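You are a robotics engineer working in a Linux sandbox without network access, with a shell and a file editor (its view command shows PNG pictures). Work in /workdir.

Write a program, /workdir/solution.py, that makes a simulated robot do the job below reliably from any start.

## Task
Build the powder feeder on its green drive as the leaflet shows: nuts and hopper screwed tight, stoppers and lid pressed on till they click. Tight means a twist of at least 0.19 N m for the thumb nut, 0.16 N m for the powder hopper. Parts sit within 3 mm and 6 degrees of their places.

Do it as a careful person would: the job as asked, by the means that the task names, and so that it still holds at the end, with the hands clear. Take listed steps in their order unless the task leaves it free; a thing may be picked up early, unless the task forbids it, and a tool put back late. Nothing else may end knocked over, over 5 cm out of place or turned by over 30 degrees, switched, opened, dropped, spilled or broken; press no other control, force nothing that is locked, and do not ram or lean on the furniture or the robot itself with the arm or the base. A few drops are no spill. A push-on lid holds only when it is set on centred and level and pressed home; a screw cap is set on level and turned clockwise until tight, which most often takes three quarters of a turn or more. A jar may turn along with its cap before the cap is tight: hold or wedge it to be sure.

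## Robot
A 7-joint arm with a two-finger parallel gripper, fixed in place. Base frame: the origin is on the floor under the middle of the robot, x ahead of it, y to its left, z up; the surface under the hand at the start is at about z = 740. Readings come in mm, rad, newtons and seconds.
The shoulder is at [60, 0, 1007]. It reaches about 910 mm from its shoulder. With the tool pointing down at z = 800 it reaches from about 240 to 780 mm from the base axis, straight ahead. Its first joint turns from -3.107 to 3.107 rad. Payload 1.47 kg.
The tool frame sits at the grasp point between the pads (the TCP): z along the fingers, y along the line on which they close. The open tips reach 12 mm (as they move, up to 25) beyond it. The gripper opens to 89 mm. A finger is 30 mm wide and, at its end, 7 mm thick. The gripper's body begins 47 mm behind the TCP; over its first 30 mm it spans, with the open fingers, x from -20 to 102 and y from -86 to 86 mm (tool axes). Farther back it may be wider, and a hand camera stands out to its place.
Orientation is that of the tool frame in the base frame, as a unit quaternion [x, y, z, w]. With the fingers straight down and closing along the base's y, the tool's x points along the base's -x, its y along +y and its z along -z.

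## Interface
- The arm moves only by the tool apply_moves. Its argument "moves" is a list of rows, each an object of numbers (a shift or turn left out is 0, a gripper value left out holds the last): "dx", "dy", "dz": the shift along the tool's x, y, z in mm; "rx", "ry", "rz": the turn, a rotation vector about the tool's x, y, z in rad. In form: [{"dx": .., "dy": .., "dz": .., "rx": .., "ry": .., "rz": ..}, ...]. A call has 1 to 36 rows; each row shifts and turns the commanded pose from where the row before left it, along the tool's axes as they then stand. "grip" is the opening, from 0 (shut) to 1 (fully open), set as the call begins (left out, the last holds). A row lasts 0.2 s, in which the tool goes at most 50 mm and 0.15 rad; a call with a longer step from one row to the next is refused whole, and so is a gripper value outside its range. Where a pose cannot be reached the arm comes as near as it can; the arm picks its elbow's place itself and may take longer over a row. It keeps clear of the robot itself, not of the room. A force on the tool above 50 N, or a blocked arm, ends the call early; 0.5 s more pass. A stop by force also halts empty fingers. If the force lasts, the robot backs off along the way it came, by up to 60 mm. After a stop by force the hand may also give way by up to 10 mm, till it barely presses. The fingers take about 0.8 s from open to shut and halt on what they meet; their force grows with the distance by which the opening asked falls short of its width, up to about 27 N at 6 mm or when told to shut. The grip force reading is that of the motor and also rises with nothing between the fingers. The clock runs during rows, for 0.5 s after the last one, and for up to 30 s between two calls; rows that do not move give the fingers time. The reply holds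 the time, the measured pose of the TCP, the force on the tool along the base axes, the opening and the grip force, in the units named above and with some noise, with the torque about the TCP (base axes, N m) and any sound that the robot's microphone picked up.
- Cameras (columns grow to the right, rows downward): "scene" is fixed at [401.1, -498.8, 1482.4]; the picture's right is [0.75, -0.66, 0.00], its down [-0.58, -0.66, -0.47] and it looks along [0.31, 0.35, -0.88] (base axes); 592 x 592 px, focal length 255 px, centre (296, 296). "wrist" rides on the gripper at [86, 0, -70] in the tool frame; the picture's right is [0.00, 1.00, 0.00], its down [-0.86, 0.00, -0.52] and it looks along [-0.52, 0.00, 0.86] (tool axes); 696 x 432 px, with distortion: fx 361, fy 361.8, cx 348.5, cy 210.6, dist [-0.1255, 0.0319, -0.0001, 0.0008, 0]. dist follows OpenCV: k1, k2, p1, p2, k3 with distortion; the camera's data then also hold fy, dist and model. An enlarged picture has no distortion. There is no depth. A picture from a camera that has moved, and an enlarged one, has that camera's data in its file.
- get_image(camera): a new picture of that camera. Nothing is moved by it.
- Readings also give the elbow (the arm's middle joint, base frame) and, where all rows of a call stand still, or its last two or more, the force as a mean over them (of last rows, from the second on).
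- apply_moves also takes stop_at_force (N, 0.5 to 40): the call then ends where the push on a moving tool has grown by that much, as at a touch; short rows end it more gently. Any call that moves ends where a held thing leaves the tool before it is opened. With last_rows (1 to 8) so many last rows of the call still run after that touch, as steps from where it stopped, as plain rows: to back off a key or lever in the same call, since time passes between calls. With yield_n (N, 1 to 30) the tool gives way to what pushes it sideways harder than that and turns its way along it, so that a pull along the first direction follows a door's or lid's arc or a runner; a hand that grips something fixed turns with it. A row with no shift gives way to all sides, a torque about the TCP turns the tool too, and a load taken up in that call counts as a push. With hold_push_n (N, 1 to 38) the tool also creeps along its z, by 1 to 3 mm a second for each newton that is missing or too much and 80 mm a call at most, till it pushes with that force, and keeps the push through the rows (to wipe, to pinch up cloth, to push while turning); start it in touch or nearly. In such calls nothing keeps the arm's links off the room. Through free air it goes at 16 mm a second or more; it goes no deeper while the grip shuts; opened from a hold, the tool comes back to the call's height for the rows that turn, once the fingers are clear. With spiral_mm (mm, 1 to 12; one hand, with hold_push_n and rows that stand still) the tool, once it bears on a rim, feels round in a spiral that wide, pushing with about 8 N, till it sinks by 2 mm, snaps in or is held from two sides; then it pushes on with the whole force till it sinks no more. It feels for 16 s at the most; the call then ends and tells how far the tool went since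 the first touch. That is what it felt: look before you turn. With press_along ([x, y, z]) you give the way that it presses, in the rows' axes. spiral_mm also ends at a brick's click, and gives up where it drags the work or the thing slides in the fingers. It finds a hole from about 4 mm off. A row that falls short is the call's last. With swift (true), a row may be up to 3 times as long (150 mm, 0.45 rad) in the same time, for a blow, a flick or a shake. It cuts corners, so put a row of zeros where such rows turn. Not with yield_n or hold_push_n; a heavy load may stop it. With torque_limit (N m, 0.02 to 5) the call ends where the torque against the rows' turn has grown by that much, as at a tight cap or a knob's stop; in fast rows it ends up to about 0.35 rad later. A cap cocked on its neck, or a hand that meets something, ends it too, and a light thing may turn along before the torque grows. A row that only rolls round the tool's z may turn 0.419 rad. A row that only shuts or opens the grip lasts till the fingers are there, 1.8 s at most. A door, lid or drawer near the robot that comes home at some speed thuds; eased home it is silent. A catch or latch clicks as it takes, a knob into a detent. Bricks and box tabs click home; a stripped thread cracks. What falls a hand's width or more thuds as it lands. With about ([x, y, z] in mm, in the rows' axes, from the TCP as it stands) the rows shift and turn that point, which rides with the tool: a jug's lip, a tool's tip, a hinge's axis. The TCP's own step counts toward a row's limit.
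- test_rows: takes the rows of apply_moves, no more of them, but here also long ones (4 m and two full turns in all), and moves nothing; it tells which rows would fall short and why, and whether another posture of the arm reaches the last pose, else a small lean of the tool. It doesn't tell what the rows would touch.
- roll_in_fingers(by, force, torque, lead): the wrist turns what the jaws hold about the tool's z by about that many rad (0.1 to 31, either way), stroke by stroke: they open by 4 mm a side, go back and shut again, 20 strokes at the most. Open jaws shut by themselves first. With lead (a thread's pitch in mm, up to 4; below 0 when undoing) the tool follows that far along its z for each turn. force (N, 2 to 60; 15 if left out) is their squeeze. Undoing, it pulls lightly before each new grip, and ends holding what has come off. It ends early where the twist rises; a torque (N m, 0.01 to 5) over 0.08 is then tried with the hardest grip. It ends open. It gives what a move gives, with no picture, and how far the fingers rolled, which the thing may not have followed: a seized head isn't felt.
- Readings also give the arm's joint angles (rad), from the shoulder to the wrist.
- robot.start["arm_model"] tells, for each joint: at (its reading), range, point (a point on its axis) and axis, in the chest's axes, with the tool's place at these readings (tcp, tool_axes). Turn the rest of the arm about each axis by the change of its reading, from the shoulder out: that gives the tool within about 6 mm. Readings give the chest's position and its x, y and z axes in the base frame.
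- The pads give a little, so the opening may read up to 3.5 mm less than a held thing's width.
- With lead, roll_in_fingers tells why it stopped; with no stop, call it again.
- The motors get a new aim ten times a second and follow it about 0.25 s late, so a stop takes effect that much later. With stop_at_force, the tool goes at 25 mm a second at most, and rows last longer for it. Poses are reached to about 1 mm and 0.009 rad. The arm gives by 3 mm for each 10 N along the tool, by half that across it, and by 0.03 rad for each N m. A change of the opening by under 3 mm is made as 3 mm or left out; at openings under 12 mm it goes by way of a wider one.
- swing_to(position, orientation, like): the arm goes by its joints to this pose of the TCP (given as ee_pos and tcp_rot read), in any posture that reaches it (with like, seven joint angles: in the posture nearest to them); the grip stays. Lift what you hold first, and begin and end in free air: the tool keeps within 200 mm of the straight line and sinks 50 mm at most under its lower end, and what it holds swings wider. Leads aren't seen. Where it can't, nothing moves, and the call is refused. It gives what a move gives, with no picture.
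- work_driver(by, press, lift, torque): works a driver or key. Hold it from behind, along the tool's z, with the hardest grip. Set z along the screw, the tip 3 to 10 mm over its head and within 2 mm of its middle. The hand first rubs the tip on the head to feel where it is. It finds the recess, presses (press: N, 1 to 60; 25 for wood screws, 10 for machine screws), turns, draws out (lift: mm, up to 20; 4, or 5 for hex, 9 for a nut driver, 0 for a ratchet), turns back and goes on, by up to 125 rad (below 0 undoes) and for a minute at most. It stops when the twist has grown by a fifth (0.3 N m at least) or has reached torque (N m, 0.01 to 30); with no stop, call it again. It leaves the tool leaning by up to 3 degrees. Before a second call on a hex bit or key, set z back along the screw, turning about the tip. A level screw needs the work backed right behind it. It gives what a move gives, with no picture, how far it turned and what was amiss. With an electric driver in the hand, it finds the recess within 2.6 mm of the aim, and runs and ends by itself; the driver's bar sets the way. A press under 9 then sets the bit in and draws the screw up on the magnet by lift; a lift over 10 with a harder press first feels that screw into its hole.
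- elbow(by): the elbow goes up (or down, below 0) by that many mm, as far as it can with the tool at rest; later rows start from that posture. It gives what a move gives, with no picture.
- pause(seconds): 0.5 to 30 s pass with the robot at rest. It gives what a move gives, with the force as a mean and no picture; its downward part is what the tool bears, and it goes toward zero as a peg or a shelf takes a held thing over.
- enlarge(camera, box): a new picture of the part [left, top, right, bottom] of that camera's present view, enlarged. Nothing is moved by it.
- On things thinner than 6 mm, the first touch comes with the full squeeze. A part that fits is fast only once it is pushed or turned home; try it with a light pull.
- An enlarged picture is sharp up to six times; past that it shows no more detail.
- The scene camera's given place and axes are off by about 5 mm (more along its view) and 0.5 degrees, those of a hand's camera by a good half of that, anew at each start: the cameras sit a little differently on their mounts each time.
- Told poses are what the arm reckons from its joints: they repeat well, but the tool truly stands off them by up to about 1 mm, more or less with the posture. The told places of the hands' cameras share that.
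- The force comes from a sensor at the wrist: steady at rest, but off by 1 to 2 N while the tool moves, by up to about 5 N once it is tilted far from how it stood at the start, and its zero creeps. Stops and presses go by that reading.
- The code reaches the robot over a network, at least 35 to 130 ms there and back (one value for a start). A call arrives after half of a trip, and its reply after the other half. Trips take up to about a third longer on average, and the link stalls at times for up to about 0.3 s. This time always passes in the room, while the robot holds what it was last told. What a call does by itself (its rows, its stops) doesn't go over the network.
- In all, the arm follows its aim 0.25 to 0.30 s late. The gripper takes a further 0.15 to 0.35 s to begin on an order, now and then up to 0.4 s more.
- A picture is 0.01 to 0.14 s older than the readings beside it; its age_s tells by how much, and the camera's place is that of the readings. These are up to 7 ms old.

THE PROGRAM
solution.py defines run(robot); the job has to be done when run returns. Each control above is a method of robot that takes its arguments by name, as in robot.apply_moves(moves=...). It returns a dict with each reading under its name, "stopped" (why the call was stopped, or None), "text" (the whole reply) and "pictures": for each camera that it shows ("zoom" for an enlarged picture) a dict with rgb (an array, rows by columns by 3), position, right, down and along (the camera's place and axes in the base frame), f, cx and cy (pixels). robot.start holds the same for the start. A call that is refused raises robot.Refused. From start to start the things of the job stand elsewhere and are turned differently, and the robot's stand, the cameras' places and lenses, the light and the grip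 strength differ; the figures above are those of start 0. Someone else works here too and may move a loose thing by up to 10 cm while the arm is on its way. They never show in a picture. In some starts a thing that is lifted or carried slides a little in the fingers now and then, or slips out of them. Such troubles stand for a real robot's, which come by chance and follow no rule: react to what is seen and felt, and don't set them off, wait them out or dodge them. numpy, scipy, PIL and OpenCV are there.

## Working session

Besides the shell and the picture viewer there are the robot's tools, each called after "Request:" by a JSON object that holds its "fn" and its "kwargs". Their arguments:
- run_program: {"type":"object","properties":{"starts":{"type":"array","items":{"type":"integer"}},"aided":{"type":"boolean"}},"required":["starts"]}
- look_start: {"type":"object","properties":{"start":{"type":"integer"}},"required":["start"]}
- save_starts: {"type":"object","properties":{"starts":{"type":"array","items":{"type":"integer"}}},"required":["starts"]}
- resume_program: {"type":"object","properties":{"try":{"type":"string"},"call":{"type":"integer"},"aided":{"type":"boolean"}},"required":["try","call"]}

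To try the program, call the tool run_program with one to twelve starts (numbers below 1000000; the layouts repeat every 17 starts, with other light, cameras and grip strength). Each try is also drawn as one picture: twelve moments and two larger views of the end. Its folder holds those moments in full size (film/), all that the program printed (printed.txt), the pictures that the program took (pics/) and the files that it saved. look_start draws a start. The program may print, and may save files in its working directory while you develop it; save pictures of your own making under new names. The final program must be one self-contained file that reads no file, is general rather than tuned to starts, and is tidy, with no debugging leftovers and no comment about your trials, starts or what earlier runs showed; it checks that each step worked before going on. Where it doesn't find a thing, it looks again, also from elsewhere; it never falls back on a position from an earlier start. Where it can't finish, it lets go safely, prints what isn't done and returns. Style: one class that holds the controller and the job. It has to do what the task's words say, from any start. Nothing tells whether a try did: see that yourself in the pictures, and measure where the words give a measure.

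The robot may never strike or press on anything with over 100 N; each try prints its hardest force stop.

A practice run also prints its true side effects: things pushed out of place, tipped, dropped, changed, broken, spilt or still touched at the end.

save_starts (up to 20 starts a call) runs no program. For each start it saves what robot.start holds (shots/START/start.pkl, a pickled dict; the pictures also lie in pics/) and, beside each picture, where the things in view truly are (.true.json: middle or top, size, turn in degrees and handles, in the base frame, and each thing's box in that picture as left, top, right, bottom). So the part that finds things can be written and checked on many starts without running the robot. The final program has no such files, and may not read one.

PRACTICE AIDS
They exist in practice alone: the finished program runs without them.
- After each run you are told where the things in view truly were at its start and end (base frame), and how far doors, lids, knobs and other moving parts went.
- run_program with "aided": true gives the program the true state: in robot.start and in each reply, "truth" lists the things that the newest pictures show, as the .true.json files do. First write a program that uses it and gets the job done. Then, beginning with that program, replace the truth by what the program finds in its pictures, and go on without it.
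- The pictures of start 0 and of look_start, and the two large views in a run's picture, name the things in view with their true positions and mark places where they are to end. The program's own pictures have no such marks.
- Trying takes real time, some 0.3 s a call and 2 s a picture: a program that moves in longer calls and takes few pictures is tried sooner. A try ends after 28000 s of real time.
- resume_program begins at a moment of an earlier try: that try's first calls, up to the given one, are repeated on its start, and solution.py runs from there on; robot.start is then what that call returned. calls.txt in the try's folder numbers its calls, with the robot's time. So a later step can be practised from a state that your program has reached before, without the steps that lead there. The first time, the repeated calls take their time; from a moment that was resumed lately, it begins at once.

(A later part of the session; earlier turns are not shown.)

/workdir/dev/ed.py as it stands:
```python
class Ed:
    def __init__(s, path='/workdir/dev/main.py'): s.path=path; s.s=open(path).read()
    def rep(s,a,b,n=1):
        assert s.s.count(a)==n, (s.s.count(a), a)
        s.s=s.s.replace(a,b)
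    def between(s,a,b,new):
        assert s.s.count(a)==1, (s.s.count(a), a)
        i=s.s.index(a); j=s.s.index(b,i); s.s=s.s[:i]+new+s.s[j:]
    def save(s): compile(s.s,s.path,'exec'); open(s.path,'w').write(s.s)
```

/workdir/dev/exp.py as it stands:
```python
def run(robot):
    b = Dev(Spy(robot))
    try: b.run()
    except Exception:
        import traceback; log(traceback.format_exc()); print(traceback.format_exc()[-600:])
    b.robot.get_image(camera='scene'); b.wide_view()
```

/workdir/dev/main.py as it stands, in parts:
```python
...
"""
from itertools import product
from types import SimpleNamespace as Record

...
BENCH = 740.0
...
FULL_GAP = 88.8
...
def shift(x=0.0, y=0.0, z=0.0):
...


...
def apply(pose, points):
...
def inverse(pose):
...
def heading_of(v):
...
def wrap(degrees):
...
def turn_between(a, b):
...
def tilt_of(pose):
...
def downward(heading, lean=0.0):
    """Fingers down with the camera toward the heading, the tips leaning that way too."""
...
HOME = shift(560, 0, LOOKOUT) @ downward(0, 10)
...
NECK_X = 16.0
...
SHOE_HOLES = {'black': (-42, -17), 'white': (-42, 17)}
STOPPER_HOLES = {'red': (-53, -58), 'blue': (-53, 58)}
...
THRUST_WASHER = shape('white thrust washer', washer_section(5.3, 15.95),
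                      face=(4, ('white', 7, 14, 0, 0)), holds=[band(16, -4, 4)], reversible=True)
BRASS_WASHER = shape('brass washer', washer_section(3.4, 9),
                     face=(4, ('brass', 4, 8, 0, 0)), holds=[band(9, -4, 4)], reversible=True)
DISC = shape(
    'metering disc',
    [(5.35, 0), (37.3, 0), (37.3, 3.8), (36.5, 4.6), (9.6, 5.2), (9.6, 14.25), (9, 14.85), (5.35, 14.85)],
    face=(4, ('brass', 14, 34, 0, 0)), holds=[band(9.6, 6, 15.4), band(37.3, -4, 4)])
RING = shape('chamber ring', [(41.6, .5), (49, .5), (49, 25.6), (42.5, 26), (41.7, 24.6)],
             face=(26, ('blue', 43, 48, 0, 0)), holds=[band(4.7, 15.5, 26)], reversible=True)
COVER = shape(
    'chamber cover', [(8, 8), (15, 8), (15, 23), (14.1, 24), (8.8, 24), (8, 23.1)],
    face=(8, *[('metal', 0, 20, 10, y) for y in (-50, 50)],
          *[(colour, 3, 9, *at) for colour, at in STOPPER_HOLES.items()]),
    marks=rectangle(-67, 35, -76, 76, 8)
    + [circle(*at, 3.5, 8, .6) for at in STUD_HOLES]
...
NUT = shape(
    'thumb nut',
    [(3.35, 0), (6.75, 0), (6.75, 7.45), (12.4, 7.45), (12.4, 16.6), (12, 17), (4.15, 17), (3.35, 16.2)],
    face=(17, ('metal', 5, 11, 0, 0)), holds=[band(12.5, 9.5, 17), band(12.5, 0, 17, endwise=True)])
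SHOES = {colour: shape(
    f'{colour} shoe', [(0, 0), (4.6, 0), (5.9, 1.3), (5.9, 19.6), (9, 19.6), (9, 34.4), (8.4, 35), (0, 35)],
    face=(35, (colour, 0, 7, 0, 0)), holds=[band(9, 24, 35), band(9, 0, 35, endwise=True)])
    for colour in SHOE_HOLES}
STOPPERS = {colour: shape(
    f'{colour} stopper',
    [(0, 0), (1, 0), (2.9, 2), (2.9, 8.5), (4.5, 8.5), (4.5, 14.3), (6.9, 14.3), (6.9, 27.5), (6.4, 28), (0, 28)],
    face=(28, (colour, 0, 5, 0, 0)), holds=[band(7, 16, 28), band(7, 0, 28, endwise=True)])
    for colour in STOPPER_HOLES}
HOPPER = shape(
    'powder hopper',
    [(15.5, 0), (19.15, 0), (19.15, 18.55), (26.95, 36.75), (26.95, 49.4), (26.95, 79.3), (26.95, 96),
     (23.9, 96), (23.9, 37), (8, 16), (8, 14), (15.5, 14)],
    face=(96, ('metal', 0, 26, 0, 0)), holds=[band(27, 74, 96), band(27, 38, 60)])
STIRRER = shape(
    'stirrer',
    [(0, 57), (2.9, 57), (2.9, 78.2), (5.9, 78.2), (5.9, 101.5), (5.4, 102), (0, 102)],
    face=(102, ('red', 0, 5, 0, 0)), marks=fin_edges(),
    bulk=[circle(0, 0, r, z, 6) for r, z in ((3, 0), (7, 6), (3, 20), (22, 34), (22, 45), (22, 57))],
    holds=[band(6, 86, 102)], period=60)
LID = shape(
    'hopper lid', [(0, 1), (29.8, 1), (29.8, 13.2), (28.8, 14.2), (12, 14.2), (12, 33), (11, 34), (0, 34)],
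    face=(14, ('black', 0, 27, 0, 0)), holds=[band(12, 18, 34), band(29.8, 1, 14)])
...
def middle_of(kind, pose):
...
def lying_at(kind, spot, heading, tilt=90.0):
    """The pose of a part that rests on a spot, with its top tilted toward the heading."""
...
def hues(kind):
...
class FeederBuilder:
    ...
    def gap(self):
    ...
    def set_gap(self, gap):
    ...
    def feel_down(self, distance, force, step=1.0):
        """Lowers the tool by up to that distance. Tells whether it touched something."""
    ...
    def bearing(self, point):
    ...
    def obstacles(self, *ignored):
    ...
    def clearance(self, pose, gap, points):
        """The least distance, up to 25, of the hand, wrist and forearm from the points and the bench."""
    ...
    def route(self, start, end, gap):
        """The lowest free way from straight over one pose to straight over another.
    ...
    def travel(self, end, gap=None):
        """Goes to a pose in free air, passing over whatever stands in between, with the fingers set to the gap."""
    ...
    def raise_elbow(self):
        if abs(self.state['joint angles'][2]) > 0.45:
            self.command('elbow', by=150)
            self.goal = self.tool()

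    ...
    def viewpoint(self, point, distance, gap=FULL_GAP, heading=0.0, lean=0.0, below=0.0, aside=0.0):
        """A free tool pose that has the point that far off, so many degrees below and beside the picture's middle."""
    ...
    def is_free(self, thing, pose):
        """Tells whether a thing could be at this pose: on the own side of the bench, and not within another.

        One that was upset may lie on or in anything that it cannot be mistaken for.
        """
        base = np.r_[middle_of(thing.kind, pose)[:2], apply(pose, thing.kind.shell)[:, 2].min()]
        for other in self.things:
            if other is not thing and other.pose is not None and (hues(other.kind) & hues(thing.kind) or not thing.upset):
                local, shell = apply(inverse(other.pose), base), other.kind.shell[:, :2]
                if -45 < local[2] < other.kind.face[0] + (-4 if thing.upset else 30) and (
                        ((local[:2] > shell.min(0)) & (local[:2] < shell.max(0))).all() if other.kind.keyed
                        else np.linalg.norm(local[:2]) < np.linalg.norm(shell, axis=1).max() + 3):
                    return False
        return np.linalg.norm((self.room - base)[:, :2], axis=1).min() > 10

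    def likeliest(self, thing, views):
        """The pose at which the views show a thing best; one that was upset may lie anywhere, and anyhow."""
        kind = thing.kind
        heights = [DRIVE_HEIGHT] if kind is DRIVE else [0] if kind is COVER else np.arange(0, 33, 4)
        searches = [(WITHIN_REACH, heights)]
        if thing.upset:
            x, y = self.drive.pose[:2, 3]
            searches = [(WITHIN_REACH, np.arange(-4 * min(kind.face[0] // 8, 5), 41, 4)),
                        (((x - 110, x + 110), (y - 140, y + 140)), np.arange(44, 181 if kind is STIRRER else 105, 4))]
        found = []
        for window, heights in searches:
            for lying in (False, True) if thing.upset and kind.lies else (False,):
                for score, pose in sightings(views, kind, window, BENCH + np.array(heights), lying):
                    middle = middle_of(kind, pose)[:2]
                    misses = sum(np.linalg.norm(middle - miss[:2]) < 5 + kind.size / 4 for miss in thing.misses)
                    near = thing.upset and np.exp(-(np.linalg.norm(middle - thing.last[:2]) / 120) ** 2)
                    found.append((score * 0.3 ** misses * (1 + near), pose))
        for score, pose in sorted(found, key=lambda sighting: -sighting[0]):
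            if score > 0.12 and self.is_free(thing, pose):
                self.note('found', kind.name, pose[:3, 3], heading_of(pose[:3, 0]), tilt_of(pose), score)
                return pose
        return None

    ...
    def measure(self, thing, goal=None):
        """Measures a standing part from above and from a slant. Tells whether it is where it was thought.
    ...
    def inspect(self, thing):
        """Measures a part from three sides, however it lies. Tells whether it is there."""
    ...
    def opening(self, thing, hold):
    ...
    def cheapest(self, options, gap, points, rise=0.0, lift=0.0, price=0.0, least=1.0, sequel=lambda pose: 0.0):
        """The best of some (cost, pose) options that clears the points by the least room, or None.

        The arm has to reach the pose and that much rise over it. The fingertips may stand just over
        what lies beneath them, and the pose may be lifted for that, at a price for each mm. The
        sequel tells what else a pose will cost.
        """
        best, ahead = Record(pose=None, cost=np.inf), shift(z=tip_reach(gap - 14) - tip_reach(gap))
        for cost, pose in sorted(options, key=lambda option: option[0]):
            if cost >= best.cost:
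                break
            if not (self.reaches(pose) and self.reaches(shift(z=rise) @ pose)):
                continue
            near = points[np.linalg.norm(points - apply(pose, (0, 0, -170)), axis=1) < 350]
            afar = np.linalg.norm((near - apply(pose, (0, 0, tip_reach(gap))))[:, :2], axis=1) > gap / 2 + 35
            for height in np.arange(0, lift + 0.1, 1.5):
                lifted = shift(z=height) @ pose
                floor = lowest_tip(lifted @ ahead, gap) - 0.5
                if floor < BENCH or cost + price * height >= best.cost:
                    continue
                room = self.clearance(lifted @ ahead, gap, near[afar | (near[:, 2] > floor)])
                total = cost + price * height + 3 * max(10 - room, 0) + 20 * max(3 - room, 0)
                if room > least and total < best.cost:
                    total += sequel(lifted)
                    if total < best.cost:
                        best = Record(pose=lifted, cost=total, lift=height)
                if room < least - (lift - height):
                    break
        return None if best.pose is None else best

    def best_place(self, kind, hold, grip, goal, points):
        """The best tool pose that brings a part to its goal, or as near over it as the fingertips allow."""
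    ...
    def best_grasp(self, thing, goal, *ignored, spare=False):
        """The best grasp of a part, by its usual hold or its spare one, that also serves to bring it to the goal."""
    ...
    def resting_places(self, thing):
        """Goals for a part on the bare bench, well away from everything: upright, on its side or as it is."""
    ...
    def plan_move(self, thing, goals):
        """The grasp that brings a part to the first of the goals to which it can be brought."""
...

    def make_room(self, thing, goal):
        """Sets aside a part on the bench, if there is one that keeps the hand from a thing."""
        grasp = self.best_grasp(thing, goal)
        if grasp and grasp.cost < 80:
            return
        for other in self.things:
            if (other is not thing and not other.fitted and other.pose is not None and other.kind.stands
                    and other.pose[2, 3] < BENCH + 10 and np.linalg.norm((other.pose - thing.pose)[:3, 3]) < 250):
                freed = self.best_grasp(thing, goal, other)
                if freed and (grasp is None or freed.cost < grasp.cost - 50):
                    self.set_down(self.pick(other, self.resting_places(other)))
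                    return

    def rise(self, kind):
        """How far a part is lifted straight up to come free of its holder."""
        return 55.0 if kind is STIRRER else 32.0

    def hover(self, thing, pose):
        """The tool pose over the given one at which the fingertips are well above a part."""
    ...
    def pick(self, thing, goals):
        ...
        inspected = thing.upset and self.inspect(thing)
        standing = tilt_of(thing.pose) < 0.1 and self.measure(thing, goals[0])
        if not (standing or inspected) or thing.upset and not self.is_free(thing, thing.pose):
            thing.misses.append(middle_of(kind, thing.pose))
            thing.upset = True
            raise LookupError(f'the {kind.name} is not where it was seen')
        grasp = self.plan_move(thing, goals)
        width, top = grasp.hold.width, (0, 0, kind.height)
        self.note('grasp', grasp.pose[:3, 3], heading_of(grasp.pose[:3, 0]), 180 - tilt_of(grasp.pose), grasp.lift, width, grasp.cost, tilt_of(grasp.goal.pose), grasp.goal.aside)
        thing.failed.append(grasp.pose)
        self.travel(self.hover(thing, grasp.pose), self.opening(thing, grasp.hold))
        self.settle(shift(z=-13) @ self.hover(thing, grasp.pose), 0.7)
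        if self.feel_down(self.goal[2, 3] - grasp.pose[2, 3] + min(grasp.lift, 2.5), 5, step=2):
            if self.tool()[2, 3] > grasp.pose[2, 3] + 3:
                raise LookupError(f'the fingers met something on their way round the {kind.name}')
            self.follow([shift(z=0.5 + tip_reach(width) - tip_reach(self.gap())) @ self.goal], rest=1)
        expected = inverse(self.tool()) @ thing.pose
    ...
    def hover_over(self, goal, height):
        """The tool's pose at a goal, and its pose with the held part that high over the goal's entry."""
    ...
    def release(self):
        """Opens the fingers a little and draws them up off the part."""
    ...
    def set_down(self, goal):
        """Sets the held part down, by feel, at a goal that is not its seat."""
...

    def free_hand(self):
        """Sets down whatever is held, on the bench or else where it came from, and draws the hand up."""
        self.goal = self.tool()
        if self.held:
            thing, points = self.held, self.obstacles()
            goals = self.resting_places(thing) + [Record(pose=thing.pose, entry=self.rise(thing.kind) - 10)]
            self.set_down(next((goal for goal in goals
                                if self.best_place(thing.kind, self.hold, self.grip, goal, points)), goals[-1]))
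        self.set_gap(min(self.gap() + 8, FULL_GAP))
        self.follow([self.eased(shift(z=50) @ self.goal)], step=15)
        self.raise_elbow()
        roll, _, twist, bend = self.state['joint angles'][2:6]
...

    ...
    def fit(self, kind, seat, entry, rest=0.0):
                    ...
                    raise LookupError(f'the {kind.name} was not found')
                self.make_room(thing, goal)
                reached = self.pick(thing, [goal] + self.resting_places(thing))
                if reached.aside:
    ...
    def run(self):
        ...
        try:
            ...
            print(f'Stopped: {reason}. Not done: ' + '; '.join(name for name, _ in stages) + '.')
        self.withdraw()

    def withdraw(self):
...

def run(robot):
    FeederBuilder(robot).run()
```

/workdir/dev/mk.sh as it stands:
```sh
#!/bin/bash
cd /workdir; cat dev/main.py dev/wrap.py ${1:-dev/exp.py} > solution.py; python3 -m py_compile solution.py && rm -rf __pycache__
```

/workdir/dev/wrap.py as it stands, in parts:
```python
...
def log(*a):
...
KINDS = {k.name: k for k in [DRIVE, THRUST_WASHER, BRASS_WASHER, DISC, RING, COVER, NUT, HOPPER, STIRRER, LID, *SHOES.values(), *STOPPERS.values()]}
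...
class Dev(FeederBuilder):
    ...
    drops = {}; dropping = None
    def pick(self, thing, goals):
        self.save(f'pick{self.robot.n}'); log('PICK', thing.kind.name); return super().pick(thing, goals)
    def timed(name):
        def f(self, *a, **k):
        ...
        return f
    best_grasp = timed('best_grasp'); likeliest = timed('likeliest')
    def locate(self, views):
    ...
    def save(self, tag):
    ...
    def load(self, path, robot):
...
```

```bash
cd /workdir && cat > /tmp/e.py <<'E'
from ed import Ed
e=Ed()
e.rep("                if room < least - (lift - height):\n","                if room + lift - height < 0:\n")
e.rep("abs(self.state['joint angles'][2]) > 0.45","abs(self.state['joint angles'][2]) > 0.55")
e.between("        base = np.r_[middle_of(thing.kind, pose)[:2]","    def likeliest",'''        point = middle_of(thing.kind, pose) if thing.upset else pose[:3, 3]
        for other in self.things:
            if other is not thing and other.pose is not None and (hues(other.kind) & hues(thing.kind) or not thing.upset):
                local = apply(inverse(other.pose), point)
                shell = other.kind.shell[other.kind.shell[:, 2] >= 0, :2]
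                if -45 < local[2] < other.kind.face[0] + (-1 if thing.upset else 30) and (
                        ((local[:2] > shell.min(0)) & (local[:2] < shell.max(0))).all() if other.kind.keyed
                        else np.linalg.norm(local[:2]) < np.linalg.norm(shell, axis=1).max() + 3):
                    return False
        return np.linalg.norm((self.room - point)[:, :2], axis=1).min() > 10

''')
e.between("    def make_room(self","    def rise(self",'''    def make_room(self, thing, goal):
        """Sets aside a part on the bench, if there is one that keeps the hand from a thing. Tells whether it did."""
        grasp = self.best_grasp(thing, goal)
        if grasp and grasp.cost < 80:
            return False
        for other in self.things:
            if (other is not thing and not other.fitted and other.pose is not None and other.kind.stands
                    and other.pose[2, 3] < BENCH + 10 and np.linalg.norm((other.pose - thing.pose)[:3, 3]) < 250):
                freed = self.best_grasp(thing, goal, other)
                if freed and (grasp is None or freed.cost < grasp.cost - 50):
                    goals = self.resting_places(other)
                    self.examine(other, goals[0])
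                    self.set_down(self.pick(other, goals))
                    return True
        return False

''')
e.between("    def pick(self, thing, goals):","        self.note('grasp'",'''    def examine(self, thing, goal):
        """Takes a close look at a part that is to go to a goal, and raises LookupError if it is not there."""
        inspected = thing.upset and self.inspect(thing)
        measured = tilt_of(thing.pose) < 0.1 and self.measure(thing, goal)
        if not (measured or inspected) or thing.upset and not self.is_free(thing, thing.pose):
            thing.misses.append(middle_of(thing.kind, thing.pose))
            thing.upset = True
            raise LookupError(f'the {thing.kind.name} is not where it was seen')

    def pick(self, thing, goals):
        """Lifts a part with a grasp that suits one of the goals. Gives that goal."""
        kind, standing = thing.kind, tilt_of(thing.pose) < 0.1
        grasp = self.plan_move(thing, goals)
        width, top = grasp.hold.width, (0, 0, kind.height)
''')
e.rep("""                self.make_room(thing, goal)
""","""                self.examine(thing, goal)
                if self.make_room(thing, goal):
                    continue
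""")
e.between("        if self.held:\n            thing, points = self.held","        self.set_gap(min(self.gap() + 8","""        if self.held:
            self.put_away()
""")
e.rep('''    def free_hand(self):
        """Sets down whatever is held, on the bench or else where it came from, and draws the hand up."""
''','''    def put_away(self):
        """Sets the held part down on the bench, or where it came from, or else on what is beneath it."""
        thing = self.held
        for goal in self.resting_places(thing) + [Record(pose=thing.pose, entry=self.rise(thing.kind) - 10)]:
            with suppress(LookupError):
                if self.held:
                    self.set_down(goal)
        if self.held:
            self.feel_down(self.goal[2, 3] - BENCH, 5, step=3)
            self.release()
            thing.upset = True

    def free_hand(self):
        """Sets down whatever is held, draws the hand up and undoes any awkward posture of the arm."""
''')
e.rep("from itertools import product\n","from contextlib import suppress\nfrom itertools import product\n")
e.between("        self.withdraw()\n","def run(robot):","""        with suppress(LookupError, self.robot.Refused):
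            self.free_hand()
            self.travel(HOME, FULL_GAP)


""")
e.save()
e=Ed('/workdir/dev/wrap.py')
e.rep("""    def pick(self, thing, goals):
        self.save(f'pick{self.robot.n}'); log('PICK', thing.kind.name); return super().pick(thing, goals)
""","""    def examine(self, thing, goal):
        self.save(f'pick{self.robot.n}'); log('PICK', thing.kind.name); return super().examine(thing, goal)
    def pick(self, thing, goals):
        self.save(f'plan{self.robot.n}'); return super().pick(thing, goals)
""")
e.rep("best_grasp = timed('best_grasp');","best_grasp = timed('best_grasp'); plan_move = timed('plan_move'); route = timed('route'); viewpoint = timed('viewpoint');")
e.save()
E
dev/py /tmp/e.py
cat > dev/plan.py <<'E'
from off import *
import time
class Off(FeederBuilder):
    def __init__(s, path):
        d, n = pickle.load(open(path, 'rb')); vars(s).update(d)
        for t in s.things: t.kind = KINDS[t.kind]
        if not hasattr(s,'crook'): s.upper_arm,s.forearm,s.crook,s.hold=297.7,351.2,np.radians(12.75),None
        s.state={'finger_gap':88.8}
    def note(s,*w): print(*w)
def G(pose,entry): return Record(pose=pose,entry=entry,aside=False)
def goals(b):
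    D=b.drive.pose; C=D@shift(NECK_X,0,RING.height); H=C@shift(z=10)
    g=[(THRUST_WASHER,D@shift(z=4),20,0),(DISC,D@shift(z=8),16,0),(RING,D,14,0),(COVER,C,28,0)]
    g+=[(BRASS_WASHER,D@shift(0,y,34),20,0) for y in (61,-61)]+[(NUT,D@shift(0,y,38),10,6.4) for y in (61,-61)]
    g+=[(SHOES[c],C@shift(*h,-11),19,0) for c,h in SHOE_HOLES.items()]+[(STOPPERS[c],C@shift(*h,.5),8,1.8) for c,h in STOPPER_HOLES.items()]
    g+=[(HOPPER,H,12,3.3),(STIRRER,H@shift(z=14),84,0),(LID,H@shift(z=88),29,1.3)]
    return g
def upto(b,kind,i=0):
    for k,seat,entry,rest in goals(b):
        t=next(t for t in b.things if t.kind is k and not t.fitted)
        if k is kind:
            if i==0: return t,G(seat@shift(z=rest),entry)
            i-=1
        t.pose=seat; t.fitted=True
def say(p): return '%s h%.0f l%.0f'%(p[:3,3].round(),heading_of(p[:3,1])+90,180-tilt_of(p))
if __name__=='__main__':
  for r in sys.argv[1:]:
    b=Off(f'/workdir/runs/{r}/state_finding.pkl'); print(r,len(b.bare),len(b.tray),len(b.pegs),len(b.cup),len(b.room)); at=HOME
    for k,seat,entry,rest in goals(b):
        t=next(t for t in b.things if t.kind is k and not t.fitted); goal=G(seat@shift(z=rest),entry)
        t0=time.time(); g=b.best_grasp(t,goal)
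        if g is None: print(k.name,'NONE',t.pose[:3,3])
        else:
            span=np.abs(k.shell[:,:2]).max(); gap,lean,below=(b.opening(t,k.holds[0]),5,-20) if span<20 else (FULL_GAP,20,-10)
            t1=time.time(); v=b.viewpoint(apply(t.pose,(0,0,k.height)),150+span,gap,lean=lean,below=below)
            t2=time.time(); w0=b.route(at,v,gap); b.state['finger_gap']=gap; hv=b.hover(t,g.pose); c=b.clearance(hv,gap,b.obstacles(t)); w1=b.route(v,hv,gap)
            b.held,b.hold,b.grip=t,g.hold,inverse(g.pose)@t.pose; b.state['finger_gap']=g.hold.width
            p,ab=b.hover_over(goal,14); s=shift(z=b.rise(k))@g.pose; w2=b.route(s,ab,g.hold.width); b.held=None; at=shift(z=35)@p
            print(f'{k.name[:12]:12s}','c%.0f'%g.cost,say(g.pose),'| view',say(v),'hc%.0f'%c,'| to',say(p),'| z',*['%.0f>%.0f>%.0f'%(a[2,3],max(q[2,3] for q in w),e[2,3]) for a,w,e in ((v,w1,hv),(s,w2,ab))],'%.1f %.1f %.1fs'%(t1-t0,t2-t1,time.time()-t2))
        t.pose=seat; t.fitted=True
E
dev/py dev/plan.py 026_start135 026_start140 027_start141
```

```text
026_start135 1179 1998 54 29 4231
white thrust c36 [714.  86. 787.] h7 l0 | view [652.  78. 855.] h7 l5 hc25 | to [650. -80. 810.] h27 l0 | z 855>855>810 819>879>841 2.0 0.0 0.3s
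metering dis c42 [ 777. -374.  775.] h-28 l30 | view [ 733. -351.  866.] h-28 l20 hc0 | to [647. -82. 823.] h32 l30 | z 866>866>802 807>891>853 0.1 0.0 0.2s
chamber ring c18 [ 744. -178.  780.] h44 l0 | view [ 723. -195.  869.] h-16 l20 hc16 | to [626. -44. 820.] h34 l0 | z 869>869>808 812>896>848 0.4 0.0 0.2s
chamber cove c17 [ 592. -266.  774.] h-57 l0 | view [ 545. -242.  894.] h-27 l20 hc25 | to [666. -80. 840.] h-85 l0 | z 894>894>806 806>890>882 0.1 0.0 0.1s
brass washer c12 [660. 130. 792.] h12 l0 | view [598. 116. 856.] h12 l5 hc25 | to [651. -19. 839.] h2 l0 | z 856>856>818 824>869>869 0.6 0.0 0.3s
brass washer c12 [662.  80. 788.] h8 l0 | view [599.  72. 852.] h8 l5 hc25 | to [ 650. -141.  839.] h-13 l0 | z 852>852>814 820>880>869 0.5 0.0 0.4s
thumb nut    c26 [686. 184. 795.] h46 l0 | view [626. 166. 861.] h16 l5 hc20 | to [651. -19. 860.] h6 l0 | z 861>861>819 827>884>884 1.0 0.0 0.1s
thumb nut    c23 [686. 230. 795.] h20 l0 | view [627. 208. 861.] h20 l5 hc25 | to [ 650. -141.  860.] h-10 l0 | z 861>861>819 827>887>884 0.6 0.0 0.2s
black shoe   c12 [608. 128. 792.] h13 l0 | view [546. 113. 859.] h13 l5 hc24 | to [624. -97. 844.] h3 l0 | z 859>859>821 824>896>877 0.3 0.0 0.1s
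white shoe   c12 [608.  80. 792.] h8 l0 | view [545.  71. 859.] h8 l5 hc25 | to [624. -63. 844.] h108 l0 | z 859>859>821 824>896>877 0.4 0.0 0.3s
red stopper  c11 [608. 230. 792.] h23 l0 | view [550. 205. 858.] h23 l5 hc23 | to [ 613. -138.  849.] h-7 l0 | z 858>858>822 824>884>871 0.2 0.0 0.2s
blue stopper c12 [608. 180. 796.] h18 l0 | view [548. 160. 862.] h18 l5 hc25 | to [614. -22. 849.] h8 l0 | z 862>862>826 828>876>871 0.2 0.0 0.2s
powder hoppe c24 [ 683. -437.  839.] h-35 l18 | view [ 640. -407.  917.] h-35 l20 hc25 | to [665. -80. 919.] h-5 l18 | z 917>917>879 871>955>945 0.1 0.0 0.2s
stirrer      c24 [785. 120. 857.] h9 l12 | view [733. 111. 922.] h9 l20 hc25 | to [665. -80. 943.] h-1 l12 | z 922>922>891 912>1044>1041 0.1 0.0 0.2s
hopper lid   c24 [795. 198. 785.] h15 l12 | view [744. 184. 858.] h15 l20 hc19 | to [665. -80. 951.] h-5 l12 | z 858>858>819 817>997>994 0.1 0.0 0.4s
026_start140 1058 2181 63 29 4108
white thrust c12 [712.  86. 788.] h8 l0 | view [650.  77. 859.] h8 l5 hc25 | to [650. -80. 810.] h27 l0 | z 859>859>814 820>880>838 0.5 0.0 0.4s
metering dis c121 [ 787. -406.  785.] h-49 l36 | view [ 743. -384.  850.] h-29 l20 hc14 | to [646. -83. 829.] h31 l36 | z 850>850>806 817>901>859 0.3 0.0 0.2s
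chamber ring c17 [ 715. -254.  780.] h-69 l0 | view [ 705. -221.  869.] h-19 l20 hc25 | to [ 673. -118.  820.] h31 l0 | z 869>869>808 812>896>848 0.4 0.0 0.2s
chamber cove c14 [ 560. -244.  774.] h-56 l0 | view [ 512. -222.  894.] h-26 l20 hc25 | to [666. -80. 840.] h-88 l0 | z 894>894>806 806>890>882 0.1 0.0 0.1s
brass washer c16 [660. 130. 788.] h-48 l0 | view [599. 116. 852.] h12 l5 hc15 | to [650. -19. 839.] h2 l0 | z 852>852>814 820>868>868 1.5 0.0 0.4s
brass washer c12 [660.  80. 788.] h8 l0 | view [598.  71. 852.] h8 l5 hc25 | to [ 650. -141.  839.] h-12 l0 | z 852>852>814 820>880>868 0.5 0.0 0.4s
thumb nut    c14 [698. 186. 794.] h46 l0 | view [638. 168. 861.] h16 l5 hc25 | to [650. -19. 858.] h6 l0 | z 861>861>819 826>882>882 0.3 0.0 0.1s
thumb nut    c12 [650. 168. 794.] h26 l0 | view [590. 150. 861.] h16 l5 hc16 | to [ 650. -141.  858.] h-14 l0 | z 861>861>819 826>886>882 0.2 0.0 0.1s
black shoe   c12 [608. 130. 792.] h13 l0 | view [547. 115. 859.] h13 l5 hc23 | to [624. -97. 843.] h3 l0 | z 859>859>821 824>896>876 0.2 0.0 0.1s
white shoe   c12 [608.  80. 792.] h8 l0 | view [546.  70. 859.] h8 l5 hc25 | to [624. -63. 843.] h108 l0 | z 859>859>821 824>896>876 0.3 0.0 0.2s
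red stopper  c11 [608. 232. 792.] h23 l0 | view [550. 207. 858.] h23 l5 hc25 | to [ 613. -138.  848.] h-7 l0 | z 858>858>822 824>884>870 0.2 0.0 0.2s
blue stopper c12 [608. 180. 796.] h18 l0 | view [548. 160. 862.] h18 l5 hc25 | to [613. -22. 848.] h8 l0 | z 862>862>826 828>876>870 0.2 0.0 0.2s
powder hoppe c12 [ 680. -368.  837.] h-31 l6 | view [ 634. -341.  917.] h-31 l20 hc25 | to [666. -80. 916.] h-1 l6 | z 917>917>877 869>953>942 0.1 0.0 0.2s
stirrer      c24 [783. 120. 857.] h9 l12 | view [731. 111. 922.] h9 l20 hc25 | to [665. -80. 943.] h-1 l12 | z 922>922>891 912>1044>1041 0.1 0.0 0.2s
hopper lid   c30 [800. 229. 786.] h17 l18 | view [751. 213. 858.] h17 l20 hc25 | to [664. -80. 951.] h-3 l18 | z 858>858>820 818>998>994 0.1 0.0 0.4s
027_start141 1144 2129 42 29 4126
white thrust c12 [712.  86. 788.] h8 l0 | view [650.  78. 859.] h8 l5 hc25 | to [650. -80. 810.] h28 l0 | z 859>859>814 820>880>838 0.5 0.0 0.3s
metering dis c30 [ 750. -377.  778.] h-29 l18 | view [ 711. -355.  854.] h-29 l16 hc25 | to [648. -80. 822.] h1 l18 | z 854>854>805 810>882>852 0.1 0.0 0.2s
chamber ring c14 [ 692. -260.  780.] h-19 l0 | view [ 656. -201.  869.] h-19 l20 hc25 | to [ 673. -117.  820.] h31 l0 | z 869>869>808 812>896>848 0.4 0.0 0.1s
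chamber cove c19 [ 546. -232.  774.] h54 l0 | view [ 499. -209.  894.] h-26 l20 hc25 | to [666. -80. 840.] h87 l0 | z 894>894>806 806>890>882 0.1 0.0 0.1s
brass washer c15 [660. 130. 792.] h52 l0 | view [598. 117. 856.] h12 l5 hc15 | to [650. -19. 839.] h2 l0 | z 856>856>818 824>869>869 1.0 0.0 0.3s
brass washer c12 [660.  80. 792.] h8 l0 | view [597.  72. 856.] h8 l5 hc25 | to [ 650. -141.  839.] h-12 l0 | z 856>856>818 824>872>869 0.5 0.0 0.3s
thumb nut    c22 [680. 216. 794.] h-61 l0 | view [621. 196. 861.] h19 l5 hc17 | to [650. -19. 859.] h-1 l0 | z 861>861>819 826>883>883 0.6 0.0 0.1s
thumb nut    c12 [668. 168. 798.] h15 l0 | view [607. 152. 865.] h15 l5 hc25 | to [ 650. -141.  859.] h-5 l0 | z 865>865>823 830>890>883 0.2 0.0 0.1s
black shoe   c12 [608. 130. 792.] h13 l0 | view [547. 116. 859.] h13 l5 hc23 | to [624. -97. 844.] h3 l0 | z 859>859>821 824>896>877 0.2 0.0 0.1s
white shoe   c12 [608.  80. 792.] h8 l0 | view [546.  71. 859.] h8 l5 hc25 | to [624. -63. 844.] h108 l0 | z 859>859>821 824>896>877 0.3 0.0 0.3s
red stopper  c11 [608. 232. 792.] h23 l0 | view [550. 208. 858.] h23 l5 hc25 | to [ 613. -138.  849.] h-7 l0 | z 858>858>822 824>884>871 0.2 0.0 0.2s
blue stopper c12 [608. 180. 796.] h18 l0 | view [548. 161. 862.] h18 l5 hc25 | to [613. -22. 849.] h8 l0 | z 862>862>826 828>876>871 0.2 0.0 0.1s
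powder hoppe c12 [ 634. -416.  837.] h-36 l6 | view [ 591. -384.  917.] h-36 l20 hc25 | to [666. -80. 917.] h-6 l6 | z 917>917>877 869>953>943 0.1 0.0 0.2s
stirrer      c24 [785. 120. 857.] h9 l12 | view [733. 112. 922.] h9 l20 hc25 | to [665. -80. 943.] h-1 l12 | z 922>922>891 912>1044>1041 0.1 0.0 0.2s
hopper lid   c24 [765. 248. 785.] h19 l12 | view [715. 231. 858.] h19 l20 hc25 | to [665. -80. 951.] h-1 l12 | z 858>858>819 817>997>994 0.1 0.0 0.4s
```

```bash
cd /workdir && cat > dev/chain.py <<'E'
from plan import *
run=sys.argv[1]
for kind in [NUT,SHOES['black'],SHOES['white'],STOPPERS['red'],STOPPERS['blue'],HOPPER,STIRRER,LID]:
    b=Off(f'/workdir/runs/{run}/state_finding.pkl'); t,goal=upto(b,kind); t.upset=True
    t.pose=lying_at(kind,(600,30,740),0); spot=middle_of(kind,b.resting_places(t)[-1].pose); spot[2]=740
    print(kind.name,spot)
    for away in (0,50,90,130,180,-130,-90,-50):
        t.pose=lying_at(kind,spot,b.bearing(spot)+away); t0=time.time(); g=b.best_grasp(t,goal)
        s=f'   away {away}: '
        if g:
            p=b.best_place(kind,g.hold,inverse(g.pose)@t.pose,goal,b.obstacles(t)); s+='c%.0f %s lift %.1f -> %s lift %.1f'%(g.cost,say(g.pose),g.lift,say(p.pose),p.lift)
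        else: s+='NONE'
        s+=' %.1fs'%(time.time()-t0)
        if kind in (NUT,LID):
            t.pose=lying_at(kind,(560,30,740),0,180); gl=G(lying_at(kind,spot,b.bearing(spot)+away),12); t0=time.time(); g=b.best_grasp(t,gl,spare=kind is LID)
            if g:
                p=b.best_place(kind,g.hold,inverse(g.pose)@t.pose,gl,b.obstacles(t)); s+=' | inv c%.0f %s lift %.1f -> %s lift %.1f'%(g.cost,say(g.pose),g.lift,say(p.pose),p.lift)
            else: s+=' | inv NONE'
            s+=' %.1fs'%(time.time()-t0)
        print(s,flush=True)
E
sed -i 's/if kind in (NUT,LID)/if kind is NUT or kind is LID/' dev/chain.py; time dev/py dev/chain.py 027_start141
```

```text
thumb nut [440. 240. 740.]
   away 0: c115 [447. 245. 770.] h32 l30 lift 3.0 -> [639.  -5. 842.] h-50 l60 lift 0.0 0.3s | inv NONE 1.7s
   away 50: NONE 0.0s | inv c121 [550.  41. 767.] h-47 l60 lift 1.5 -> [437. 222. 771.] h262 l30 lift 4.5 1.3s
   away 90: NONE 0.0s | inv c121 [550.  41. 767.] h-47 l60 lift 1.5 -> [449. 224. 771.] h-58 l30 lift 4.5 1.3s
   away 130: c98 [427. 244. 769.] h-18 l48 lift 3.0 -> [659.  -4. 847.] h60 l42 lift 0.0 0.4s | inv c121 [550.  41. 767.] h-47 l60 lift 1.5 -> [458. 233. 771.] h-18 l30 lift 4.5 1.3s
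   away 180: NONE 0.0s | inv c121 [550.  41. 767.] h-47 l60 lift 1.5 -> [456. 249. 771.] h32 l30 lift 4.5 1.3s
   away -130: c98 [438. 226. 769.] h82 l48 lift 3.0 -> [659.  -4. 847.] h60 l42 lift 0.0 0.4s | inv NONE 2.3s
   away -90: c100 [452. 222. 765.] h122 l66 lift 3.0 -> [662. -12. 855.] h30 l24 lift 0.0 0.4s | inv c122 [553.  46. 766.] h-67 l66 lift 1.5 -> [429. 253. 772.] h122 l25 lift 3.0 1.7s
   away -50: c103 [458. 234. 767.] h162 l60 lift 3.0 -> [660.  -8. 853.] h50 l30 lift 0.0 0.6s | inv c121 [550.  41. 767.] h-47 l60 lift 1.5 -> [422. 247. 771.] h162 l30 lift 4.5 1.4s
black shoe [440. 240. 740.]
   away 0: NONE 1.4s
   away 50: NONE 0.0s
   away 90: NONE 0.0s
   away 130: NONE 5.6s
   away 180: NONE 0.0s
   away -130: NONE 6.1s
   away -90: c187 [455. 215. 765.] h122 l66 lift 3.0 -> [640. -91. 845.] h20 l24 lift 3.0 8.3s
   away -50: c228 [465. 232. 766.] h162 l60 lift 3.0 -> [613. -83. 844.] h130 l30 lift 4.5 6.8s
white shoe [440. 240. 740.]
   away 0: NONE 1.5s
   away 50: NONE 0.0s
   away 90: NONE 0.0s
   away 130: NONE 5.4s
   away 180: NONE 0.0s
   away -130: NONE 5.4s
   away -90: c187 [455. 215. 765.] h122 l66 lift 3.0 -> [614. -50. 845.] h130 l24 lift 3.0 8.3s
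   away -50: c228 [465. 232. 766.] h162 l60 lift 3.0 -> [613. -49. 844.] h130 l30 lift 4.5 6.7s
red stopper [440. 240. 740.]
   away 0: NONE 0.5s
   away 50: NONE 0.0s
   away 90: NONE 0.0s
   away 130: c166 [423. 245. 769.] h-18 l48 lift 3.0 -> [ 597. -152.  840.] h220 l42 lift 0.0 1.9s
   away 180: NONE 0.0s
   away -130: c166 [438. 223. 769.] h82 l48 lift 3.0 -> [ 597. -152.  840.] h220 l42 lift 0.0 2.1s
   away -90: c114 [453. 219. 765.] h122 l66 lift 3.0 -> [ 598. -147.  848.] h210 l24 lift 0.0 3.2s
   away -50: c117 [462. 233. 766.] h162 l60 lift 3.0 -> [ 596. -148.  845.] h210 l30 lift 0.0 2.6s
blue stopper [440. 240. 740.]
   away 0: NONE 0.7s
   away 50: NONE 0.0s
   away 90: NONE 0.0s
   away 130: c162 [423. 245. 769.] h-18 l48 lift 3.0 -> [597.  -8. 840.] h140 l42 lift 0.0 2.5s
   away 180: NONE 0.0s
   away -130: c162 [438. 223. 769.] h82 l48 lift 3.0 -> [597.  -8. 840.] h140 l42 lift 0.0 2.6s
   away -90: c110 [453. 219. 765.] h122 l66 lift 3.0 -> [599. -10. 848.] h140 l24 lift 0.0 3.1s
   away -50: c113 [462. 233. 766.] h162 l60 lift 3.0 -> [598.  -9. 845.] h140 l30 lift 0.0 2.6s
powder hopper [440. 240. 740.]
   away 0: c78 [473. 261. 779.] h32 l24 lift 0.0 -> [657. -88. 906.] h40 l66 lift 0.0 0.0s
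   away 50: NONE 0.0s
   away 90: NONE 0.1s
   away 130: c75 [396. 254. 778.] h-18 l54 lift 0.0 -> [672. -70. 914.] h60 l36 lift 0.0 0.2s
   away 180: NONE 0.0s
   away -130: c75 [434. 194. 778.] h82 l54 lift 0.0 -> [672. -70. 914.] h60 l36 lift 0.0 0.2s
   away -90: c77 [467. 197. 776.] h122 l66 lift 0.0 -> [672. -73. 919.] h50 l24 lift 0.0 0.3s
   away -50: c80 [487. 225. 777.] h162 l60 lift 0.0 -> [671. -71. 917.] h60 l30 lift 0.0 0.1s
stirrer [440. 240. 740.]
   away 0: c288 [479. 264. 782.] h32 l24 lift 0.0 -> [659. -99. 933.] h70 l66 lift 6.0 0.3s
   away 50: NONE 0.0s
   away 90: NONE 0.0s
   away 130: c226 [388. 257. 781.] h-18 l54 lift 0.0 -> [670. -61. 942.] h80 l36 lift 6.0 6.9s
   away 180: NONE 0.0s
   away -130: c226 [433. 185. 781.] h82 l54 lift 0.0 -> [670. -61. 942.] h80 l36 lift 6.0 7.0s
   away -90: c77 [472. 189. 778.] h122 l66 lift 0.0 -> [672. -65. 941.] h70 l24 lift 0.0 3.9s
   away -50: c155 [495. 222. 779.] h162 l60 lift 0.0 -> [672. -63. 942.] h70 l30 lift 3.0 3.9s
hopper lid [440. 240. 740.]
   away 0: NONE 0.0s | inv NONE 4.4s
   away 50: NONE 0.0s | inv c111 [558.  36. 785.] h-67 l48 lift 0.0 -> [436. 212. 776.] h262 l42 lift 0.0 2.6s
   away 90: NONE 0.0s | inv c111 [558.  36. 785.] h-67 l48 lift 0.0 -> [455. 216. 776.] h-58 l42 lift 0.0 3.0s
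   away 130: NONE 0.1s | inv c111 [557.  38. 784.] h-67 l54 lift 0.0 -> [466. 231. 778.] h-18 l36 lift 0.0 3.1s
   away 180: NONE 0.0s | inv c111 [558.  36. 785.] h-67 l48 lift 0.0 -> [465. 254. 777.] h32 l44 lift 1.5 2.5s
   away -130: NONE 0.1s | inv NONE 7.3s
   away -90: NONE 0.1s | inv c111 [556.  40. 784.] h-67 l60 lift 0.0 -> [423. 261. 783.] h122 l34 lift 3.0 2.9s
   away -50: NONE 0.1s | inv c111 [558.  36. 785.] h-67 l48 lift 0.0 -> [413. 249. 776.] h162 l42 lift 0.0 2.5s
real	2m24.325s
user	2m17.767s
sys	0m6.037s
```

```bash
cd /workdir && cat > /tmp/e.py <<'E'
from ed import Ed
e=Ed()
e.rep("""        depth = abs(axis[2]) * (hold.top - hold.low) / 2 + np.hypot(*axis[:2]) * min(hold.radius + 2, 14)
""","""        half, slant = (hold.top - hold.low) / 2, np.hypot(*axis[:2])
        depth = abs(axis[2]) * half + slant * min(hold.radius + 2, 14)
        # Each variant: the lean, a shift across the pads, and a shift toward the part's top.
        variants = [(lean, 0, 0) for lean in range(-48, 67, 6)] + [(0, offset, 0) for offset in (-11, -6, 6, 11)]
        if slant > 0.5 and half > 5 and not hold.endwise:
            variants += [(lean, 0, half - 3) for lean in range(-48, 67, 6) if abs(lean) > 30]
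""")
e.rep("for lean, offset in [(lean, 0) for lean in range(-48, 67, 6)] + [(0, x) for x in (-11, -6, 6, 11)]:","for lean, offset, topward in variants:")
e.rep("hand = square @ shift(z=height) @ downward(toward, lean)","hand = shift(*(topward * axis)) @ square @ shift(z=height) @ downward(toward, lean)")
e.rep("+ 4 * abs(offset) + 30 * kind.keyed","+ 4 * abs(offset) + 10 * (topward > 0) + 30 * kind.keyed")
e.rep("""                options.append((abs(heading) / 10 + turn_between(pose, self.goal) / 12 + 50 * abs(pose[2, 1]), pose))
""","""                options.append((abs(heading) / 10 + turn_between(pose, self.goal) / 12 + 50 * abs(pose[2, 1])
                                + 2 * max(144 - tilt_of(pose), 0), pose))
""")
e.rep("(90, -90, 50, -50, 130, -130)","(90, -90, 130, -130, 50, -50)")
e.between("    def plan_move(self","    def make_room(",'''    def leads_on(self, thing, stop, goal):
        """Tells whether a part could be brought to a goal after it has been laid down at a stop."""
        pose, thing.pose = thing.pose, stop.pose
        grasp = self.best_grasp(thing, goal)
        thing.pose = pose
        return grasp is not None

    def plan_move(self, thing, goals):
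        """The grasp that brings a part to the first of the goals, or else to the best stop on the way there."""
        for goal in goals:
            if goal.aside and 80 < tilt_of(goal.pose) < 100 and not self.leads_on(thing, goal, goals[0]):
                continue
            for hold in thing.kind.holds[:2 if goal.aside else 1]:
                grasp = self.best_grasp(thing, goal, hold=hold)
                if grasp:
                    return grasp
        raise LookupError(f'there is no way to take the {thing.kind.name}')

''')
e.rep('''    def best_grasp(self, thing, goal, *ignored, spare=False):
        """The best grasp of a part, by its usual hold or its spare one, that also serves to bring it to the goal."""''',
'''    def best_grasp(self, thing, goal, *ignored, hold=None):
        """The best grasp of a part, by its usual hold or the given one, that also serves to bring it to the goal."""''')
e.rep("kind.holds[-spare], np.hypot","hold or kind.holds[0], np.hypot")
e.save()
E
dev/py /tmp/e.py
cat > dev/chain.py <<'E'
from plan import *
run=sys.argv[1]; rng=np.random.default_rng(int(sys.argv[2]))
cases={NUT.name:(180,90,53),'black shoe':(90,),'white shoe':(90,),'red stopper':(90,),'blue stopper':(90,),HOPPER.name:(90,),STIRRER.name:(90,),LID.name:(180,90),DISC.name:(180,),BRASS_WASHER.name:(0,)}
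for name,tilts in cases.items():
  kind=KINDS[name]
  for tilt in tilts:
   for rep in range(2):
    b=Off(f'/workdir/runs/{run}/state_finding.pkl'); t,goal=upto(b,kind); t.upset=True
    while True:
        spot=(rng.uniform(540,740),rng.uniform(-10,60) if kind.size<50 else rng.uniform(-300,60),740)
        t.pose=lying_at(kind,spot,rng.uniform(0,360),tilt) if tilt else shift(*spot)
        o=b.obstacles(t); d=KDTree(o[:,:2]).query(apply(t.pose,kind.shell)[:,:2])[0].min()
        if 3<d<(12 if rep else 100): break
    s=f'{name} {np.round(spot[:2])} d{d:.0f} tilt {tilt} h{heading_of(t.pose[:3,2]):.0f}:'; t0=time.time()
    for step in range(4):
        try: g=b.plan_move(t,[goal]+b.resting_places(t))
        except LookupError: s+=' NONE'; break
        p=b.best_place(kind,g.hold,inverse(g.pose)@t.pose,g.goal,b.obstacles(t))
        s+=' | w%.0f c%.0f l%.0f +%.1f -> l%.0f +%.1f %s'%(g.hold.width,g.cost,180-tilt_of(g.pose),g.lift,180-tilt_of(p.pose),p.lift,'t%.0f'%tilt_of(g.goal.pose) if g.goal.aside else 'SEAT')
        if not g.goal.aside: break
        t.pose=g.goal.pose
        if 70<tilt_of(t.pose)<80: t.pose=shift(*middle_of(kind,t.pose)[:2],740)
    print(s,'%.0fs'%(time.time()-t0),flush=True)
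E
(timeout 560 dev/py dev/chain.py 027_start141 0 > /tmp/c0.txt 2>&1 &) ; timeout 560 dev/py dev/chain.py 026_start135 1; cat /tmp/c0.txt
```

```text
thumb nut [730.  12.] d14 tilt 180 h152: | w25 c136 l54 +1.5 -> l36 +6.0 t90 | w25 c100 l60 +3.0 -> l30 +0.0 SEAT 3s
thumb nut [706.  19.] d8 tilt 180 h-162: | w25 c123 l48 +1.5 -> l48 +0.0 t180 | w25 c121 l54 +1.5 -> l36 +6.0 t90 | w25 c100 l60 +3.0 -> l30 +0.0 SEAT 25s
thumb nut [546.  43.] d37 tilt 90 h-166: | w25 c96 l0 +3.0 -> l0 +0.0 t90 | w25 c100 l66 +3.0 -> l24 +0.0 SEAT 2s
thumb nut [606.  45.] d3 tilt 90 h109: NONE 8s
thumb nut [596.  24.] d12 tilt 53 h-7: NONE 5s
thumb nut [570.  47.] d12 tilt 53 h-114: | w25 c101 l1 +1.5 -> l53 +0.0 SEAT 1s
black shoe [583.  35.] d9 tilt 90 h-70: | w18 c104 l0 +3.0 -> l0 +0.0 t90 | w18 c122 l66 +3.0 -> l24 +0.0 SEAT 30s
black shoe [733.   1.] d8 tilt 90 h174: | w18 c201 l0 +6.0 -> l0 +0.0 t90 | w18 c196 l60 +3.0 -> l30 +3.0 SEAT 28s
white shoe [719.  20.] d5 tilt 90 h-148: | w18 c179 l0 +3.0 -> l0 +0.0 t90 | w18 c122 l66 +3.0 -> l24 +0.0 SEAT 26s
white shoe [573.  16.] d11 tilt 90 h114: | w18 c162 l66 +3.0 -> l24 +0.0 SEAT 14s
red stopper [541.   8.] d41 tilt 90 h152: | w14 c108 l6 +3.0 -> l6 +0.0 t90 | w14 c114 l60 +3.0 -> l30 +0.0 SEAT 9s
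red stopper [624.  37.] d11 tilt 90 h164: | w28 c147 l36 +4.5 -> l4 +0.0 t90 | w14 c114 l66 +3.0 -> l24 +0.0 SEAT 10s
blue stopper [613.  21.] d12 tilt 90 h132: | w14 c181 l48 +4.5 -> l42 +0.0 SEAT 4s
blue stopper [665.  39.] d10 tilt 90 h-172: | w28 c153 l18 +4.5 -> l2 +0.0 t90 | w14 c110 l66 +3.0 -> l24 +0.0 SEAT 9s
powder hopper [ 721. -294.] d78 tilt 90 h109: | w54 c125 l30 +0.0 -> l60 +0.0 SEAT 0s
powder hopper [ 740. -206.] d9 tilt 90 h-54: | w54 c87 l12 +0.0 -> l12 +0.0 t90 | w54 c77 l60 +0.0 -> l30 +0.0 SEAT 1s
stirrer [ 566. -220.] d32 tilt 90 h-158: | w12 c86 l60 +0.0 -> l30 +0.0 SEAT 4s
stirrer [ 683. -201.] d5 tilt 90 h48: NONE 39s
hopper lid [ 549. -237.] d60 tilt 180 h69: | w60 c109 l48 +0.0 -> l42 +0.0 t90 | w24 c88 l66 +0.0 -> l24 +0.0 SEAT 4s
hopper lid [ 564. -170.] d3 tilt 180 h34: | w60 c110 l48 +0.0 -> l42 +0.0 t90 | w24 c112 l60 +1.5 -> l30 +0.0 SEAT 5s
hopper lid [ 660. -206.] d8 tilt 90 h95: | w24 c131 l0 +0.0 -> l0 +0.0 t90 | w24 c112 l60 +1.5 -> l30 +0.0 SEAT 2s
hopper lid [733. -29.] d3 tilt 90 h122: NONE 5s
metering disc [ 691. -276.] d10 tilt 180 h60: | w75 c109 l54 +0.0 -> l48 +6.0 t78 | w19 c16 l0 +0.0 -> l0 +0.0 SEAT 2s
metering disc [ 689. -254.] d10 tilt 180 h-70: | w75 c109 l54 +0.0 -> l48 +6.0 t78 | w19 c16 l0 +0.0 -> l0 +0.0 SEAT 2s
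brass washer [589.  25.] d18 tilt 0 h0: | w18 c57 l0 +4.5 -> l0 +0.0 SEAT 1s
brass washer [707.  15.] d8 tilt 0 h0: | w18 c71 l12 +4.5 -> l12 +0.0 SEAT 2s
thumb nut [543.  47.] d34 tilt 180 h-31: | w25 c123 l66 +1.5 -> l27 +6.0 t90 | w25 c100 l66 +3.0 -> l24 +0.0 SEAT 4s
thumb nut [661.  41.] d8 tilt 180 h-164: | w25 c167 l0 +1.5 -> l0 +0.0 t180 | w25 c123 l66 +1.5 -> l26 +4.5 t90 | w25 c100 l66 +3.0 -> l24 +0.0 SEAT 20s
thumb nut [727.  47.] d16 tilt 90 h1: | w25 c106 l0 +3.0 -> l0 +0.0 t90 | w25 c100 l66 +3.0 -> l24 +0.0 SEAT 2s
thumb nut [575.  50.] d6 tilt 90 h-165: | w25 c96 l6 +3.0 -> l6 +0.0 t90 | w25 c100 l66 +3.0 -> l24 +0.0 SEAT 2s
thumb nut [600.  20.] d8 tilt 53 h10: NONE 5s
thumb nut [678.  17.] d4 tilt 53 h49: | w25 c212 l2 +6.0 -> l53 +0.0 SEAT 0s
black shoe [684.  27.] d10 tilt 90 h112: NONE 52s
black shoe [612.  30.] d12 tilt 90 h116: | w18 c182 l0 +3.0 -> l0 +0.0 t90 | w18 c122 l66 +3.0 -> l24 +0.0 SEAT 27s
white shoe [557.  48.] d25 tilt 90 h-77: | w18 c103 l0 +3.0 -> l0 +0.0 t90 | w18 c122 l66 +3.0 -> l24 +0.0 SEAT 27s
white shoe [625.  33.] d4 tilt 90 h-2: | w35 c141 l30 +4.5 -> l0 +0.0 t90 | w18 c122 l66 +3.0 -> l24 +0.0 SEAT 27s
red stopper [730.  22.] d20 tilt 90 h-87: | w14 c119 l12 +3.0 -> l12 +0.0 t90 | w14 c114 l66 +3.0 -> l24 +0.0 SEAT 10s
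red stopper [623.  41.] d5 tilt 90 h-104: | w14 c245 l30 +4.5 -> l31 +1.5 t90 | w14 c114 l66 +3.0 -> l24 +0.0 SEAT 11s
blue stopper [726.  -2.] d12 tilt 90 h-98: | w28 c132 l6 +4.5 -> l4 +0.0 t90 | w14 c110 l66 +3.0 -> l24 +0.0 SEAT 8s
blue stopper [725.  58.] d8 tilt 90 h5: | w14 c107 l0 +3.0 -> l0 +0.0 t90 | w14 c110 l66 +3.0 -> l24 +0.0 SEAT 7s
powder hopper [ 718. -219.] d24 tilt 90 h45: | w54 c234 l54 +7.5 -> l54 +0.0 t90 | w54 c77 l66 +0.0 -> l24 +0.0 SEAT 1s
powder hopper [ 552. -163.] d4 tilt 90 h155: | w54 c83 l0 +0.0 -> l0 +0.0 t90 | w54 c77 l66 +0.0 -> l24 +0.0 SEAT 1s
stirrer [ 602. -203.] d17 tilt 90 h-49: | w12 c74 l0 +0.0 -> l0 +0.0 t90 | w12 c77 l66 +0.0 -> l24 +0.0 SEAT 8s
```

```bash
cd /workdir
dev/mk.sh
```

```text
(no output)
```

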